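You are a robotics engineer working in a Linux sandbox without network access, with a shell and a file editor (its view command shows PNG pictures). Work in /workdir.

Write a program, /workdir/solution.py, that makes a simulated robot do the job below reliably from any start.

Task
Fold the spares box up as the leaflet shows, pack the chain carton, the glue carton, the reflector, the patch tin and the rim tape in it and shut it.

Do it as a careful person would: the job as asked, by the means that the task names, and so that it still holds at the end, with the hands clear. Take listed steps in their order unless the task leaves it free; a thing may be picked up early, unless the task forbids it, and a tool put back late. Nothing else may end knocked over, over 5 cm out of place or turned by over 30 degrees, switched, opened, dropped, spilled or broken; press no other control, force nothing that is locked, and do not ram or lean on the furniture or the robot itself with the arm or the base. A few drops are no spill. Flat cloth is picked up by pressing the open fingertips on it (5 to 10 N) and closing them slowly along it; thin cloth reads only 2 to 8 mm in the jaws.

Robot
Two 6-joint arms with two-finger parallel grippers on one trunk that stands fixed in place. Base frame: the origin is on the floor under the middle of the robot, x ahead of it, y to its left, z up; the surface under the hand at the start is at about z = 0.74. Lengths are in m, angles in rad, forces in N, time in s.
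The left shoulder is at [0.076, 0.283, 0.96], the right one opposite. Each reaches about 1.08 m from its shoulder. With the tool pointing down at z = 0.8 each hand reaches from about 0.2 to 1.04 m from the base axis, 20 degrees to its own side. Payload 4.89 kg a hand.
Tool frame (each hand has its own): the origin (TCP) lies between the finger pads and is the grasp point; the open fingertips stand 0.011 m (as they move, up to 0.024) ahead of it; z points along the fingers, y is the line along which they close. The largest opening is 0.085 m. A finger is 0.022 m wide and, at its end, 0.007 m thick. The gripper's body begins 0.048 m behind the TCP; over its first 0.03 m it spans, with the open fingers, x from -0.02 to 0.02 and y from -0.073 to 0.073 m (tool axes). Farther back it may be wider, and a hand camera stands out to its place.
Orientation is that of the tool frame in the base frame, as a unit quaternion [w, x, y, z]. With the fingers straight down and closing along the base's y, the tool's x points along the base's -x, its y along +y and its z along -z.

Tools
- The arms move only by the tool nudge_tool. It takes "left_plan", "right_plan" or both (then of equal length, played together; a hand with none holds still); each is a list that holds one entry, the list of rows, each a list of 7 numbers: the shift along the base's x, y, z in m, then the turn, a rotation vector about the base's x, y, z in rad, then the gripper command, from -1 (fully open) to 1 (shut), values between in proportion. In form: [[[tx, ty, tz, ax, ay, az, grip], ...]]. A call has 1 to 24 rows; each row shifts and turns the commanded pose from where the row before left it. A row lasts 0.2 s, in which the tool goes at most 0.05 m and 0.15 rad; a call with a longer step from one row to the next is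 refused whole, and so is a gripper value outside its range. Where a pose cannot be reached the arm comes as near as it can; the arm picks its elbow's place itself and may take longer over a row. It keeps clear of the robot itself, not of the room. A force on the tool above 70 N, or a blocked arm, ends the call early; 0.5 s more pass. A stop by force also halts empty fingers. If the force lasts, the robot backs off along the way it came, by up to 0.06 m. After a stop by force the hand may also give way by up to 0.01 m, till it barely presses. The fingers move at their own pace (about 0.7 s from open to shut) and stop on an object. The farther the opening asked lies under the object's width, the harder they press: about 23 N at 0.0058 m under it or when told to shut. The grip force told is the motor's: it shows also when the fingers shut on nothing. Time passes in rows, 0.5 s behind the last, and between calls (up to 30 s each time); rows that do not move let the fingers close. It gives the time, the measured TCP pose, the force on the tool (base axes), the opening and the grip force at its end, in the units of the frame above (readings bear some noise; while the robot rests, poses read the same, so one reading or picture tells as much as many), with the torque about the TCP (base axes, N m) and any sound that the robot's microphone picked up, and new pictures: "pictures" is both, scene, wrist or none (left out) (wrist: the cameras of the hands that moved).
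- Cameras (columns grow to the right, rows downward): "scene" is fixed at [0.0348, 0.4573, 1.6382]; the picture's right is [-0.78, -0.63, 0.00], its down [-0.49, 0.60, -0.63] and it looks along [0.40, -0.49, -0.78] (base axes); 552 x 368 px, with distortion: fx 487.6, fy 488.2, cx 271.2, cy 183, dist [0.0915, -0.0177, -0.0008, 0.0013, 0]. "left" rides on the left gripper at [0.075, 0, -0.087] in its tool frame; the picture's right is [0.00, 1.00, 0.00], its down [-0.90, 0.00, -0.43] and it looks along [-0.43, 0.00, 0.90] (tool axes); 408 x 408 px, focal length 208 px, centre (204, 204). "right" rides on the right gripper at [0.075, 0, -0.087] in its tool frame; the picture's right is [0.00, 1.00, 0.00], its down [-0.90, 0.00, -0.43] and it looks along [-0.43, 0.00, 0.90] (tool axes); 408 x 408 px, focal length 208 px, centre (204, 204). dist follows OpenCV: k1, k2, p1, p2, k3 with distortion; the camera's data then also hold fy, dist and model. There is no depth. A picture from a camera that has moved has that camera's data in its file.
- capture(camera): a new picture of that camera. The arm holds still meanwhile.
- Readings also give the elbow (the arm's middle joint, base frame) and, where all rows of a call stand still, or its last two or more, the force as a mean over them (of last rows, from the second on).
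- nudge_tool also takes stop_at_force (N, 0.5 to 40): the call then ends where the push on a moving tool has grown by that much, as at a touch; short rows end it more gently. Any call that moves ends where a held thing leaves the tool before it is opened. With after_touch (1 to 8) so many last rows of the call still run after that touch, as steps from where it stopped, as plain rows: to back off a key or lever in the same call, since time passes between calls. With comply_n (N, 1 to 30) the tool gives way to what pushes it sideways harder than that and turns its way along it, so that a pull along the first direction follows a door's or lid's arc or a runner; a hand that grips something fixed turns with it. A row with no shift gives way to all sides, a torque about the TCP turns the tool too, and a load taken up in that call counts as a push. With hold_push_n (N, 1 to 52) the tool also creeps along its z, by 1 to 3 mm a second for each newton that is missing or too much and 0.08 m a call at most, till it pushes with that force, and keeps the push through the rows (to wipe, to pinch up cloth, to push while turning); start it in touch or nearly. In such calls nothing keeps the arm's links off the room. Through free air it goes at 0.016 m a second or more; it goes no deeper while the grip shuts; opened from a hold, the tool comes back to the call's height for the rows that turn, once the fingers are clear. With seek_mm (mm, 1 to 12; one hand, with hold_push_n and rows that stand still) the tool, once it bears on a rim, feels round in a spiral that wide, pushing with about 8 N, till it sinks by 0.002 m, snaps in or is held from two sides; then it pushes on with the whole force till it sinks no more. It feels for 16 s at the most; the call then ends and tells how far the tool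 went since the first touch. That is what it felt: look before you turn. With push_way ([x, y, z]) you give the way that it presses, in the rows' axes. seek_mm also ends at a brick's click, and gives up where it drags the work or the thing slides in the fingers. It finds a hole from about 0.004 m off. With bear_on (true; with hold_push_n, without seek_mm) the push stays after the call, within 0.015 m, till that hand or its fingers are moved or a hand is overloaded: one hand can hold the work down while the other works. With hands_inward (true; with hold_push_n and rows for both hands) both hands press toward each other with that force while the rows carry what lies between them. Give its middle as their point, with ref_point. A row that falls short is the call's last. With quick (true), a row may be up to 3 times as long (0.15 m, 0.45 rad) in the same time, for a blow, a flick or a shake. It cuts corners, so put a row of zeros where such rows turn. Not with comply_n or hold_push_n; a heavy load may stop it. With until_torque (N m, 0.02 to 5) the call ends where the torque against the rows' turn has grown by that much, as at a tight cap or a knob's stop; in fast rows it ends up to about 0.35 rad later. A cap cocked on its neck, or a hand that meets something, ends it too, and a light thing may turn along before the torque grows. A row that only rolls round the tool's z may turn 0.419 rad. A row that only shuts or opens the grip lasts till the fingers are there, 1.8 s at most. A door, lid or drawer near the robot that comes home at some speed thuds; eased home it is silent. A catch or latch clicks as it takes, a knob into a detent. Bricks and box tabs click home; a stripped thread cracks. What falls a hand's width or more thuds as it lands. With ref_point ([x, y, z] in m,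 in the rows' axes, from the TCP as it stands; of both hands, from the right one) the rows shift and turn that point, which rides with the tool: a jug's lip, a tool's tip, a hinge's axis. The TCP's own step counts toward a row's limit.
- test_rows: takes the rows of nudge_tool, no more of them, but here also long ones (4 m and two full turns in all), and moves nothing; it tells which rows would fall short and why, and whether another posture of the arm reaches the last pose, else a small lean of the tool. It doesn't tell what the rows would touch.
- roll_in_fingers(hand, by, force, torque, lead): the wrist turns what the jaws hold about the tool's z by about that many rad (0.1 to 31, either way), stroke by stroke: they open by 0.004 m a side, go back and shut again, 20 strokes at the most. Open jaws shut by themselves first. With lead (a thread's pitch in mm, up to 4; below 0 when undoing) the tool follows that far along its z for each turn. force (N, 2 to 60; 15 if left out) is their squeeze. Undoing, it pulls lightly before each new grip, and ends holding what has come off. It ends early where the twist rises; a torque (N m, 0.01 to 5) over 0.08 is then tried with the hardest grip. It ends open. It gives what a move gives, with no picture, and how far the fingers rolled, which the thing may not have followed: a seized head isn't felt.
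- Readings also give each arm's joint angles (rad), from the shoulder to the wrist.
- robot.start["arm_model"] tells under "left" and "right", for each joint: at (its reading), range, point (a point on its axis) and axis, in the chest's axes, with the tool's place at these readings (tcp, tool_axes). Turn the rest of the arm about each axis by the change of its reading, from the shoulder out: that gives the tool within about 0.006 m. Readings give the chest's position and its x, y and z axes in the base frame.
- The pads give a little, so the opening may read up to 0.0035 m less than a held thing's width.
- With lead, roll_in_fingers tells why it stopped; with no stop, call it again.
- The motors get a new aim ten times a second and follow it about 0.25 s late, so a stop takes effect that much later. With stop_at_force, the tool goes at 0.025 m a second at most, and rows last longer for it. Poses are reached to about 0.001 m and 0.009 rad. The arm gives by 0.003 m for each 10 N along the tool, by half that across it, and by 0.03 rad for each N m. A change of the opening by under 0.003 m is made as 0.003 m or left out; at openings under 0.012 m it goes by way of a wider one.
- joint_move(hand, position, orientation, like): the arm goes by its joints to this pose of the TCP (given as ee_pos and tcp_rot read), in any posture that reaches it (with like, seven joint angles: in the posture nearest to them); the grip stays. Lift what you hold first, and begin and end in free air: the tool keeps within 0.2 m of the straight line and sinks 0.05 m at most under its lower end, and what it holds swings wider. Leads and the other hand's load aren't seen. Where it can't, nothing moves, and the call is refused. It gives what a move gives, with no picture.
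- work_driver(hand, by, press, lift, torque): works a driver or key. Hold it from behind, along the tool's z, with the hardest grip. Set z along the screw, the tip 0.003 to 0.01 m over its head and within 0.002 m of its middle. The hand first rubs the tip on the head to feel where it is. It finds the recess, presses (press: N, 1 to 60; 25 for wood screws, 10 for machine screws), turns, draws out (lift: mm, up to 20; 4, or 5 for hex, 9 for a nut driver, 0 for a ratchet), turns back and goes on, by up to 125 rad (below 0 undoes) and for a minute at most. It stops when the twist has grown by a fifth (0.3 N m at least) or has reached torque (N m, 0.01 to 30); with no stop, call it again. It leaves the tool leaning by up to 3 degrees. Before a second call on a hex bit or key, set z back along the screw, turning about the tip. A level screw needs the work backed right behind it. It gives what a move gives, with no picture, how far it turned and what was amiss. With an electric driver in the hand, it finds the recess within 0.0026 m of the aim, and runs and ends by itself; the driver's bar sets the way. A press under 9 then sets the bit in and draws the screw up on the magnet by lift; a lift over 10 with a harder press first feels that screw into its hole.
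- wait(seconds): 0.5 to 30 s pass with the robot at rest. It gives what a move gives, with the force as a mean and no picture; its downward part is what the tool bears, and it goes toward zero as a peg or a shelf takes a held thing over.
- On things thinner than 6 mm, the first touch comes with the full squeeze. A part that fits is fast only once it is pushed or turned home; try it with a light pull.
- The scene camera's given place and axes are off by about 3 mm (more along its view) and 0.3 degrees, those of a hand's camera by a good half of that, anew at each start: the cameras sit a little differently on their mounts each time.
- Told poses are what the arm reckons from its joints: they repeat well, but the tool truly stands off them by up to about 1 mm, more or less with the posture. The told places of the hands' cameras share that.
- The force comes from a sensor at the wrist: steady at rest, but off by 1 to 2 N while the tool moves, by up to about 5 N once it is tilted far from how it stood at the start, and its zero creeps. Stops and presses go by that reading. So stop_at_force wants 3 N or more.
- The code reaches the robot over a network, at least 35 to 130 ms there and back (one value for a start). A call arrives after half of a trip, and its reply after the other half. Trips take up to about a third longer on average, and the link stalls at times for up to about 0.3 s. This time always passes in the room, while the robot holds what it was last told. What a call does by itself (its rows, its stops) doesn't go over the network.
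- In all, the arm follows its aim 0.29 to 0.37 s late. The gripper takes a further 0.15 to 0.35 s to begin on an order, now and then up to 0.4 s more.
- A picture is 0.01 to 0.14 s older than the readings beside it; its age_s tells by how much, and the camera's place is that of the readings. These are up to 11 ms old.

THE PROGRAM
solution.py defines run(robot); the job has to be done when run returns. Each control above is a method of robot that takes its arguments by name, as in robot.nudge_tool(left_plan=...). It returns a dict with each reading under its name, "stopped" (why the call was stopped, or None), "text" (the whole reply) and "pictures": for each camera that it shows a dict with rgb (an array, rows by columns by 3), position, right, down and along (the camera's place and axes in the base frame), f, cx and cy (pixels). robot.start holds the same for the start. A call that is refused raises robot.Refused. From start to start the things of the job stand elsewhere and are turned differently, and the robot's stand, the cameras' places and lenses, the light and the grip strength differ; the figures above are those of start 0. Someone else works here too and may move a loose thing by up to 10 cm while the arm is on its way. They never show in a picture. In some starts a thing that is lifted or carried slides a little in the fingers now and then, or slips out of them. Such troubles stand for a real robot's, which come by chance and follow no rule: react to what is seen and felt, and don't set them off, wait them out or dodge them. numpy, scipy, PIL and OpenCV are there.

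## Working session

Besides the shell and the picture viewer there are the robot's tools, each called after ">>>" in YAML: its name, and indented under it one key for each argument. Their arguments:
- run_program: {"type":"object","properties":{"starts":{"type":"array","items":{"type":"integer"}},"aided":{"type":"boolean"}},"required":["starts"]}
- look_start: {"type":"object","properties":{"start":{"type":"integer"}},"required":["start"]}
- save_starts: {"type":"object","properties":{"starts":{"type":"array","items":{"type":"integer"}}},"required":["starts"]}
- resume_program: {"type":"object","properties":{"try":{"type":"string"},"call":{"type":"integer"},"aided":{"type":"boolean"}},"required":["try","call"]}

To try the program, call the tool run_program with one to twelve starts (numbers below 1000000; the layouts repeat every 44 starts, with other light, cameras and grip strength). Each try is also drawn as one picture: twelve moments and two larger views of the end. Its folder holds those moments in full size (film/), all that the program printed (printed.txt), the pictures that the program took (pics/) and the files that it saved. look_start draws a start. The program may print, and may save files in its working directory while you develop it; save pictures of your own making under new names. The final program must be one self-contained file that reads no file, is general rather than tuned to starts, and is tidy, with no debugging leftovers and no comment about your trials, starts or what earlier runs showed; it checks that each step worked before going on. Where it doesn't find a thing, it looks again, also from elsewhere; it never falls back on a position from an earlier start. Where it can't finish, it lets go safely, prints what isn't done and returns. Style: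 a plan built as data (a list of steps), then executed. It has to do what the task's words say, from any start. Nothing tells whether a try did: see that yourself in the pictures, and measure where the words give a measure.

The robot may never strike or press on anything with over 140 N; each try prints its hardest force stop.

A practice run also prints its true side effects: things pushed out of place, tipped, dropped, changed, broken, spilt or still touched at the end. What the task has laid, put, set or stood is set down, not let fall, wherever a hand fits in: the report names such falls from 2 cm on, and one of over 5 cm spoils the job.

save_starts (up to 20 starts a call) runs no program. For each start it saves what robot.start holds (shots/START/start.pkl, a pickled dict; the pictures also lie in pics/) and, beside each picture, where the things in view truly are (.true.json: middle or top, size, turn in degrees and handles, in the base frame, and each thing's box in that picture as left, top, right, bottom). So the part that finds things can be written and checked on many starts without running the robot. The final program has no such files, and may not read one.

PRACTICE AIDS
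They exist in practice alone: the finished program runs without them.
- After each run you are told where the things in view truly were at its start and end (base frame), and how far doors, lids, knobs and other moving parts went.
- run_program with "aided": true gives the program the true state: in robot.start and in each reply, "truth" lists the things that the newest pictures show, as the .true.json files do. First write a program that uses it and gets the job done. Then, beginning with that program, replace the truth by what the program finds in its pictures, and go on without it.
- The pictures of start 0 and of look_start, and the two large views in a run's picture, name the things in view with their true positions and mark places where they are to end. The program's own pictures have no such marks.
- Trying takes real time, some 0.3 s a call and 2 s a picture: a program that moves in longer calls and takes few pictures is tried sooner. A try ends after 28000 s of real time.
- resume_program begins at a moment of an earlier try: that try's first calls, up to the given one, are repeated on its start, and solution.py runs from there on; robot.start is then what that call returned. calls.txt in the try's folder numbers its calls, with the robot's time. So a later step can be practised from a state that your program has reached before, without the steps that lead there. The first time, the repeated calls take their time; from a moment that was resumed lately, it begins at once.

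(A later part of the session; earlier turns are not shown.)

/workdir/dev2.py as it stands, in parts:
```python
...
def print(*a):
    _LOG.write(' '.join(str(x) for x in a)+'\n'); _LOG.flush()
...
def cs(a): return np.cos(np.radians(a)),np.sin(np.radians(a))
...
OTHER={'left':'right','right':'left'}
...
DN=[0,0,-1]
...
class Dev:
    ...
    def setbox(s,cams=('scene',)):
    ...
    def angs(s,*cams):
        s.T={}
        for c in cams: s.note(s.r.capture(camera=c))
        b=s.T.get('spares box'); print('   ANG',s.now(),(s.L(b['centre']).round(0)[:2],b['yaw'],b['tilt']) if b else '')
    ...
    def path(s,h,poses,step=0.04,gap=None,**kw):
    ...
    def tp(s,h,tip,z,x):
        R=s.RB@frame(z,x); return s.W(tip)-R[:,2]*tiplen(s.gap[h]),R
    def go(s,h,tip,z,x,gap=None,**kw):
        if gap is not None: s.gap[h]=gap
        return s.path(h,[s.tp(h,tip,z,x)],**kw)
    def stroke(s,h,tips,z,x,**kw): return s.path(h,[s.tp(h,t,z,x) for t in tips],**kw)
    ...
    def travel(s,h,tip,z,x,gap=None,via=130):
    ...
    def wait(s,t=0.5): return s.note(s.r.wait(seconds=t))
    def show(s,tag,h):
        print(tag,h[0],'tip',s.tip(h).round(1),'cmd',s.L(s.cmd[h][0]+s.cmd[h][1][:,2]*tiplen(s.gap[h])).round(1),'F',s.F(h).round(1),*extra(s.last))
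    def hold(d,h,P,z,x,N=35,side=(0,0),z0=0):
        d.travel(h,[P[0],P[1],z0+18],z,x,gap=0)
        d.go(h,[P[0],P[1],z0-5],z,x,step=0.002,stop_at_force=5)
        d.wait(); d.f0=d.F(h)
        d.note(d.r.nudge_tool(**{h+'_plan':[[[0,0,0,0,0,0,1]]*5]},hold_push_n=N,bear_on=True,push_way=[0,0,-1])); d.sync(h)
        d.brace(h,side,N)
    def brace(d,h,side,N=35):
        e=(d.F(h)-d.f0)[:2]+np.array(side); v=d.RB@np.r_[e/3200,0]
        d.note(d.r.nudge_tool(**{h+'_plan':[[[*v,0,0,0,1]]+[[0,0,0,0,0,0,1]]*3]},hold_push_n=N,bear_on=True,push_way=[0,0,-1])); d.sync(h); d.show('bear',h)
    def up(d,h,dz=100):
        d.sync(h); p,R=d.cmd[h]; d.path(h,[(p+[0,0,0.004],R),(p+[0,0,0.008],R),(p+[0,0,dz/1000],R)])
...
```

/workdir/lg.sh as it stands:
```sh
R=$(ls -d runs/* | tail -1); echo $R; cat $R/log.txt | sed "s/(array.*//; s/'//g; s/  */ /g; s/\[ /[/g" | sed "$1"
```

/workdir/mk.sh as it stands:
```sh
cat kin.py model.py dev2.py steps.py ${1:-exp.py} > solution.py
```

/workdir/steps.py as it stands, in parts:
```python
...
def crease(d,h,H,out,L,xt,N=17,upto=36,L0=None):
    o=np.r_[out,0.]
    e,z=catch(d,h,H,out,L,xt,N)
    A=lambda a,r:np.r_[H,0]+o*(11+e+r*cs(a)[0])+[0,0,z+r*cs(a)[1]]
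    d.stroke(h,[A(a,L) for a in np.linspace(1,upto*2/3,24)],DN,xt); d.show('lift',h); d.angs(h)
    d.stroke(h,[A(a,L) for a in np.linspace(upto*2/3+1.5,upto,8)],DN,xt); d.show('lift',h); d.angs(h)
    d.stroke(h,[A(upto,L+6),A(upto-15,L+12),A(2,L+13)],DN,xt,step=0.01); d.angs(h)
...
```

>>> resume_program:
  try: "runs/026_start31"
  call: 159
  aided: true

```text
start 31: the program ran to its end; ended at 326 s after 58 calls; force stops 0; side effects: none; picture: runs/028_start31/film.png
truly, at the start (base frame, m): spares box middle [0.499, -0.082, 0.741], turned -175.0 degrees; chain carton middle [0.712, 0.32, 0.76], turned -58.0 degrees; spares box inside top [0.499, -0.084, 0.743], turned -175.0 degrees; glue carton middle [0.652, 0.283, 0.759], turned -65.0 degrees; reflector middle [0.574, 0.293, 0.758], turned -56.0 degrees; patch tin middle [0.6, 0.208, 0.758], turned -51.0 degrees; rim tape middle [0.511, 0.245, 0.757], turned -61.0 degrees; spares box left side middle [0.627, -0.072, 0.741], turned to 0.0 degrees (shut 90.0, open 0.0); spares board middle [0.613, 0.266, 0.744], turned -61.0 degrees; spares box back wall middle [0.509, -0.2, 0.741], turned to -0.0 degrees (shut 90.0, open 0.0); spares box left back ear middle [0.636, -0.189, 0.741], turned to 0.0 degrees (shut 90.0, open 0.0); spares box front wall middle [0.49, 0.036, 0.741], turned to -0.0 degrees (shut 90.0, open 0.0); spares box left front ear middle [0.618, 0.045, 0.741], turned to -0.0 degrees (shut 90.0, open 0.0); box leaflet middle [0.825, -0.149, 0.873], turned -84.0 degrees; spares box wall top middle [0.487, 0.066, 0.741], turned to -0.0 degrees (shut 90.0, open 0.0); spares box right side middle [0.372, -0.092, 0.741], turned to 0.0 degrees (shut 90.0, open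 0.0)
truly, at the end (base frame, m): spares box middle [0.499, -0.083, 0.742], turned -176.0 degrees; spares box inside top [0.499, -0.084, 0.743], turned -176.0 degrees; glue carton middle [0.652, 0.283, 0.759], turned -65.0 degrees; reflector middle [0.574, 0.293, 0.758], turned -56.0 degrees; patch tin middle [0.6, 0.208, 0.758], turned -51.0 degrees; rim tape middle [0.511, 0.245, 0.757], turned -61.0 degrees; spares box wall top middle [0.492, 0.006, 0.795], turned to 86.3 degrees (shut 90.0, open 0.0); spares box left front ear middle [0.564, 0.011, 0.769], turned to 89.6 degrees (shut 90.0, open 0.0); spares box inner wall middle [0.492, 0.002, 0.769], turned to 92.9 degrees (shut 90.0, open 0.0); spares box front wall middle [0.492, 0.009, 0.768], turned to 89.5 degrees (shut 90.0, open 0.0); spares box left side middle [0.601, -0.075, 0.768], turned to 89.0 degrees (shut 90.0, open 0.0); spares box right side middle [0.397, -0.091, 0.768], turned to 89.0 degrees (shut 90.0, open 0.0); spares box left back ear middle [0.578, -0.166, 0.769], turned to 87.3 degrees (shut 90.0, open 0.0); spares box right back ear middle [0.433, -0.179, 0.769], turned to 85.1 degrees (shut 90.0, open 0.0); spares box back wall middle [0.508, -0.2, 0.742], turned to -0.1 degrees (shut 90.0, open 0.0); spares board middle [0.613, 0.266, 0.744], turned -61.0 degrees
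truly, parts that move: spares box left side turns from 90 (shut) to 0 (open) degrees: 0 at the start, 0 to 89 on the way, 89 at the end; spares box back wall turns from 90 (shut) to 0 (open) degrees: -0 at the start, -0.9 to 0.5 on the way, -0.1 at the end; spares box left back ear turns from 90 (shut) to 0 (open) degrees: 0 at the start, 0 to 87.4 on the way, 87.3 at the end; spares box front wall turns from 90 (shut) to 0 (open) degrees: -0 at the start, -0 to 90.8 on the way, 89.5 at the end; spares box left front ear turns from 90 (shut) to 0 (open) degrees: -0 at the start, -0 to 92.4 on the way, 89.6 at the end; spares box wall top turns from 90 (shut) to 0 (open) degrees: -0 at the start, -0 to 86.3 on the way, 86.3 at the end; spares box right side turns from 90 (shut) to 0 (open) degrees: 0 at the start, 0 to 89 on the way, 89 at the end; spares box inner wall turns from 90 (shut) to 0 (open) degrees: 43.2 at the start, 43 to 123.8 on the way, 92.9 at the end
```

```bash
cd /workdir; sh lg.sh "s/[lr][bf]e: [0-9.]*,\? \?//g"
```

```text
runs/028_start31
BOX [0.498 -0.0832] -175.7 tilt 0 {iw: 43.2, wt: 7.8, fw: 40.0, rs: 81.0, ls: 80.0}
0 l tip [59. -72.4 49.3] cmd [60. -72.6 46.4] F [-1.3 -0.2 4.8]
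0.0439
 ANG {iw: 87.6, wt: 17.2, fw: 90.8, rs: 81.0, ls: 80.3, } 
33 l tip [58.8 -75.2 44.2] cmd [60. -77. 36.] F [4.3 1.2 19.9]
0.036
 ANG {wt: 14.0, iw: 101.8, fw: 90.2, rs: 81.4, ls: 81.3} 
23 l tip [58.5 -78.8 40.8] cmd [60. -82. 27.] F [5.7 3.5 31.6]
0.0304
 ANG {wt: 15.7, iw: 110.1, fw: 89.5, rs: 82.6, ls: 82.6} 
13 l tip [58.4 -80.7 35. ] cmd [60. -87. 22.] F [4.8 13. 28.5]
0.0268
 ANG {wt: 25.8, iw: 114.2, fw: 89.4, rs: 84.4, ls: 84.4} 
shut l tip [58.2 -87.7 25.5] cmd [60. -88.4 21. ] F [-0.7 -0.7 10.3]
0.0124
 ANG {wt: 53.4, iw: 123.6, fw: 90.6, rs: 87.3, ls: 87.3, } 
60 r tip [-69.3 -83.8 60.5] cmd [-70. -84. 60.] F [0.8 -1.5 1.3]
 ANG {wt: 60.0, iw: 119.5, fw: 90.5, rs: 87.9, ls: 87.9, } 
[-0.3 -2.1 8.3]
56 r tip [-69.1 -83.9 59.6] cmd [-70. -84. 56.] F [1.9 -0.9 8.1]
 ANG {wt: 60.2, iw: 119.3, fw: 90.5, rs: 88.0, ls: 88.0, } 
[-0.6 -2.1 9.1]
53 r tip [-69.2 -84.1 59.4] cmd [-70. -84. 53.] F [3.4 -0.4 14.6]
 ANG {wt: 60.5, iw: 119.0, fw: 90.5, rs: 88.0, ls: 88.0, } 
[-1.3 -2.2 8.5]
50 r tip [-69.4 -84.2 58.9] cmd [-70. -84. 50.] F [5.1 0.6 22.2]
 ANG {wt: 61.0, iw: 118.6, fw: 90.4, rs: 88.0, ls: 88.0, } 
[-1. -3. 9.]
47 r tip [-69.4 -84.4 58.7] cmd [-70. -84. 47.] F [7.4 1.7 29.9]
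 ANG {wt: 62.4, iw: 117.3, fw: 90.4, rs: 88.0, ls: 88.0, } 
[-1.8 -2.5 6.9]
44 r tip [-69.6 -84.2 58.2] cmd [-70. -84. 44.] F [8.1 2.1 34.2]
 ANG {wt: 68.7, iw: 111.3, fw: 90.1, rs: 88.3, ls: 88.3, } 
[-2.3 -2.6 5.5]
open l tip [58.6 -88.3 21.5] cmd [60. -88.2 21. ] F [0.4 0.2 0.8] heard: click, click
0.0256
 ANG {wt: 86.2, iw: 93.0, fw: 89.5, rs: 89.0, ls: 89.0, } 
open l tip [58.5 -88.4 21.5] cmd [60. -88.2 21. ] F [0. 0. 0.7]
0.0256
 ANG {wt: 86.3, iw: 92.9, fw: 89.5, rs: 89.0, ls: 89.0, } 
end l tip [58.3 -88.6 100. ] cmd [60. -88.2 100. ] F [0. 0.1 0.3]
0.0256
 ANG {wt: 86.3, iw: 92.9, fw: 89.5, ls: 89.0, rs: 89.0, } 
```

```bash
cd /workdir
tail -1 runs/028_start31/calls.txt
cat >> steps.py <<'E'
def fold(d,h,H,out,L,xt,top,hold=3,r=None):
    o=np.r_[out,0.]; H=np.r_[H,0.]; r=r or L-13
    d.brace(OTHER[h],np.array(out)*5)
    crease(d,h,H[:2],out,L,xt,N=18,upto=44)
    P=lambda x,z:H+o*(x+11)+[0,0,z]
    def C(a,r): c,s=cs(a); return P(r*c+1.5*s,1.5+r*s-1.5*c)
    d.stroke(h,[P(L*cs(a)[0]+1.5*cs(a)[1],max(2,L*cs(a)[1]-13)) for a in np.linspace(14,90,12)],DN,xt,step=0.005)
    d.stroke(h,[C(a,r) for a in np.linspace(95,top,14)],DN,xt); d.wait(hold); d.show('top',h); d.angs(h)
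    d.stroke(h,[C(a,r) for a in np.linspace(top,75,10)]+[C(70,r+8),C(70,70)],DN,xt); d.angs(h)
def lidpt(a,b,s,w=0):
    c,sn=cs(a+b); return np.array([91.6,1.5])+53.1*np.array(cs(a))+s*np.array([c,sn])+w*np.array([-sn,c])
def lid_up(d,h):
    def pose(a,w):
        y,z=lidpt(a,0,173.2-w*0.1,w); c,s=cs(a+5); return [0,y,z],[0,s,-c],[1,0,0]
    d.travel(h,*pose(0,22),gap=0.03,via=90)
    d.go(h,*pose(0,22),gap=0); d.wait(); print(d.last[h+'_finger_gap'])
    d.path(h,[d.tp(h,*pose(a,22)) for a in np.linspace(2,42,14)],step=0.012); d.show('lift',h); d.angs(h,'left')
    d.path(h,[d.tp(h,*pose(a,22)) for a in np.linspace(38,20,5)],step=0.02)
    d.go(h,*pose(20,22),gap=0.03); d.wait(); d.go(h,*pose(20,75)); d.angs(h,'left')
def lidpose(a,b,s=140,off=0):
    y,z=lidpt(a,b,s,-1.5-off); la=np.interp(a+b,[20,60,90,180],[55,45,35,0]); c,sn=cs(la)
    return [0,y+11*c,z-11*sn],[0,-sn,-c],[0,1,0]
E
cat > exp.py <<'E'
def main(robot,d):
    d.setbox(('scene','left','right'))
    d.travel('right',[60,380,200],DN,[1,0,0],via=150,gap=0)
    d.hold('left',[0,200],[0,0.8,-1],[0,1,0])
    for sg in(1,-1): fold(d,'right',[sg*96.8,262],[sg,0],46,[1,0,0],152)
    fold(d,'right',[0,317.9],[0,1],44.8,[0,1,0],170,hold=5)
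    d.travel('right',[60,380,200],DN,[1,0,0],via=150)
    d.up('left'); d.hold('left',[0,30],[0,0.8,-1],[0,1,0])
    d.setbox(('scene','left','right'))
    lid_up(d,'right')
E
sh mk.sh
```

```text
217 325.7 s capture
```

>>> resume_program:
  try: "runs/028_start31"
  call: 217
  aided: true

```text
start 31: the program ran to its end; ended at 522 s after 120 calls; force stops 0; side effects: spares box is still touched; picture: runs/029_start31/film.png
truly, at the start (base frame, m): spares box middle [0.499, -0.082, 0.741], turned -175.0 degrees; chain carton middle [0.712, 0.32, 0.76], turned -58.0 degrees; spares box inside top [0.499, -0.084, 0.743], turned -175.0 degrees; glue carton middle [0.652, 0.283, 0.759], turned -65.0 degrees; reflector middle [0.574, 0.293, 0.758], turned -56.0 degrees; patch tin middle [0.6, 0.208, 0.758], turned -51.0 degrees; rim tape middle [0.511, 0.245, 0.757], turned -61.0 degrees; spares box left side middle [0.627, -0.072, 0.741], turned to 0.0 degrees (shut 90.0, open 0.0); spares board middle [0.613, 0.266, 0.744], turned -61.0 degrees; spares box back wall middle [0.509, -0.2, 0.741], turned to -0.0 degrees (shut 90.0, open 0.0); spares box left back ear middle [0.636, -0.189, 0.741], turned to 0.0 degrees (shut 90.0, open 0.0); spares box front wall middle [0.49, 0.036, 0.741], turned to -0.0 degrees (shut 90.0, open 0.0); spares box left front ear middle [0.618, 0.045, 0.741], turned to -0.0 degrees (shut 90.0, open 0.0); box leaflet middle [0.825, -0.149, 0.873], turned -84.0 degrees; spares box wall top middle [0.487, 0.066, 0.741], turned to -0.0 degrees (shut 90.0, open 0.0); spares box right side middle [0.372, -0.092, 0.741], turned to 0.0 degrees (shut 90.0, open 0.0)
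truly, at the end (base frame, m): spares box middle [0.498, -0.081, 0.741], turned -176.0 degrees; chain carton middle [0.712, 0.32, 0.76], turned -58.0 degrees; spares box inside top [0.498, -0.083, 0.743], turned -176.0 degrees; glue carton middle [0.652, 0.283, 0.759], turned -65.0 degrees; spares box left back ear middle [0.577, -0.165, 0.768], turned to 87.2 degrees (shut 90.0, open 0.0); spares box left side middle [0.6, -0.073, 0.768], turned to 89.0 degrees (shut 90.0, open 0.0); spares box right side middle [0.397, -0.089, 0.768], turned to 89.0 degrees (shut 90.0, open 0.0); spares box right back ear middle [0.433, -0.177, 0.768], turned to 85.0 degrees (shut 90.0, open 0.0); spares box back wall middle [0.507, -0.199, 0.743], turned to 4.4 degrees (shut 90.0, open 0.0); spares box lid flap middle [0.522, -0.395, 0.773], turned to 93.9 degrees (shut 90.0, open 0.0); spares box lid middle [0.516, -0.312, 0.748], turned to -2.6 degrees (shut 90.0, open 0.0); spares box right lid wing middle [0.418, -0.322, 0.769], turned to 85.4 degrees (shut 90.0, open 0.0); spares box left lid wing middle [0.614, -0.307, 0.769], turned to 86.3 degrees (shut 90.0, open 0.0); box leaflet middle [0.825, -0.149, 0.873], turned -84.0 degrees; spares board middle [0.613, 0.266, 0.744], turned -61.0 degrees
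truly, parts that move: spares box left side turns from 90 (shut) to 0 (open) degrees: 0 at the start, 0 to 89 on the way, 89 at the end; spares box back wall turns from 90 (shut) to 0 (open) degrees: -0 at the start, -0.9 to 32.8 on the way, 4.4 at the end; spares box left back ear turns from 90 (shut) to 0 (open) degrees: 0 at the start, 0 to 87.4 on the way, 87.2 at the end; spares box front wall turns from 90 (shut) to 0 (open) degrees: -0 at the start, -0 to 90.8 on the way, 89.5 at the end; spares box left front ear turns from 90 (shut) to 0 (open) degrees: -0 at the start, -0 to 92.4 on the way, 89.6 at the end; spares box wall top turns from 90 (shut) to 0 (open) degrees: -0 at the start, -0 to 86.3 on the way, 85.9 at the end; spares box right side turns from 90 (shut) to 0 (open) degrees: 0 at the start, 0 to 89 on the way, 89 at the end; spares box inner wall turns from 90 (shut) to 0 (open) degrees: 43.2 at the start, 43 to 123.8 on the way, 93.3 at the end
```

```bash
cd /workdir; sh lg.sh "s/\([lr][bf]e\|[lr]s\|iw\|wt\|fw\): [0-9.]*,\? \?//g"
```

```text
runs/029_start31
BOX [0.499 -0.0826] -175.7 tilt 0 {}
bear l tip [0.2 200.2 8.6] cmd [0.2 200.2 8.6] F [4.3 -1.9 35.9]
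bear l tip [0.2 200.2 8.6] cmd [0.2 200.2 8.6] F [-2.8 -0.7 34.6]
edge -8.4 18.6 7
lift r tip [145.6 263.2 22.2] cmd [139.5 262. 22.8] F [15.7 0.1 2.9]
 ANG {rlw: 29.2, } 
lift r tip [137.2 263.4 33.3] cmd [132.5 262. 32.3] F [13.6 0.6 6.9]
 ANG {rlw: 47.4, } 
 ANG {rlw: 19.7, } 
top r tip [79.4 262.7 19.2] cmd [79.4 262. 18.3] F [2.7 -0.8 3.3]
 ANG {rlw: 149.0, } 
 ANG {rlw: 85.5, } 
bear l tip [-0.5 199.8 8.6] cmd [-0.5 199.8 8.6] F [4.2 -1.8 35.4]
edge -7.4 17.2 7
lift r tip [-145.4 263.2 24.6] cmd [-140.5 262. 22.5] F [-14.2 3.9 2.4]
 ANG {llw: 33.2, rlw: 85.4, } 
lift r tip [-136.2 262.2 34.3] cmd [-133.5 262. 32. ] F [-9.9 3.1 2.9]
 ANG {llw: 51.3, rlw: 85.4, } 
 ANG {llw: 22.3, rlw: 85.4, } 
top r tip [-79. 261.3 19.2] cmd [-79.4 262. 18.3] F [-3.4 -0. 1.8]
 ANG {llw: 150.5, rlw: 85.4, } 
 ANG {llw: 86.3, rlw: 85.4, } 
bear l tip [0.9 199.6 8.6] cmd [0.9 199.6 8.6] F [2.1 -3.7 34.9]
edge -7.8 18.1 6
lift r tip [-0.3 366. 23.7] cmd [0. 360.2 22. ] F [2.2 15.5 3.5]
 ANG {lf: 31.9, rlw: 85.4, llw: 86.3, } 
lift r tip [-0.4 358. 33.5] cmd [-0. 353.3 31.2] F [2. 12. 5.8]
 ANG {lf: 48.1, rlw: 85.4, llw: 86.3, } 
 ANG {lf: 20.2, rlw: 85.4, llw: 86.3, } 
top r tip [-1.3 297.8 9.9] cmd [-0. 297.8 8.5] F [0.3 0.2 3.1]
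 ANG {lf: 166.3, rlw: 85.4, llw: 86.3, } 
 ANG {lf: 97.9, rlw: 85.4, llw: 86.3, } 
bear l tip [-0.1 30.1 8.8] cmd [-0.1 30.1 8.8] F [1.3 -0.4 33.5]
BOX [0.4981 -0.0812] -175.7 tilt 0 {lf: 97.9, llw: 86.3, rlw: 85.4}
0.0029
lift r tip [0.3 243.3 167. ] cmd [0. 243.4 167.8] F [-0.2 -0.3 1.3]
 ANG {lf: 91.9, l: 11.8, bw: 32.8, llw: 86.3, rlw: 85.4} 
 ANG {bw: 4.4, lf: 93.9, l: -2.6, rlw: 85.4, llw: 86.3} 
```

```bash
cd /workdir; ls; wc -l *.py; cat mk.sh lg.sh
```

```text
dev.py
dev2.py
exp.py
kin.py
lg.sh
log.txt
mk.sh
model.py
montage.py
pics
plan_dev.py
runs
shots
solution.py
start0
steps.py
stitch.py
tmp
vis.py
   95 dev.py
  129 dev2.py
   10 exp.py
   62 kin.py
    1 model.py
   16 montage.py
   19 plan_dev.py
  417 solution.py
  215 steps.py
   21 stitch.py
   23 vis.py
 1008 total
cat kin.py model.py dev2.py steps.py ${1:-exp.py} > solution.py
R=$(ls -d runs/* | tail -1); echo $R; cat $R/log.txt | sed "s/(array.*//; s/'//g; s/  */ /g; s/\[ /[/g" | sed "$1"
```

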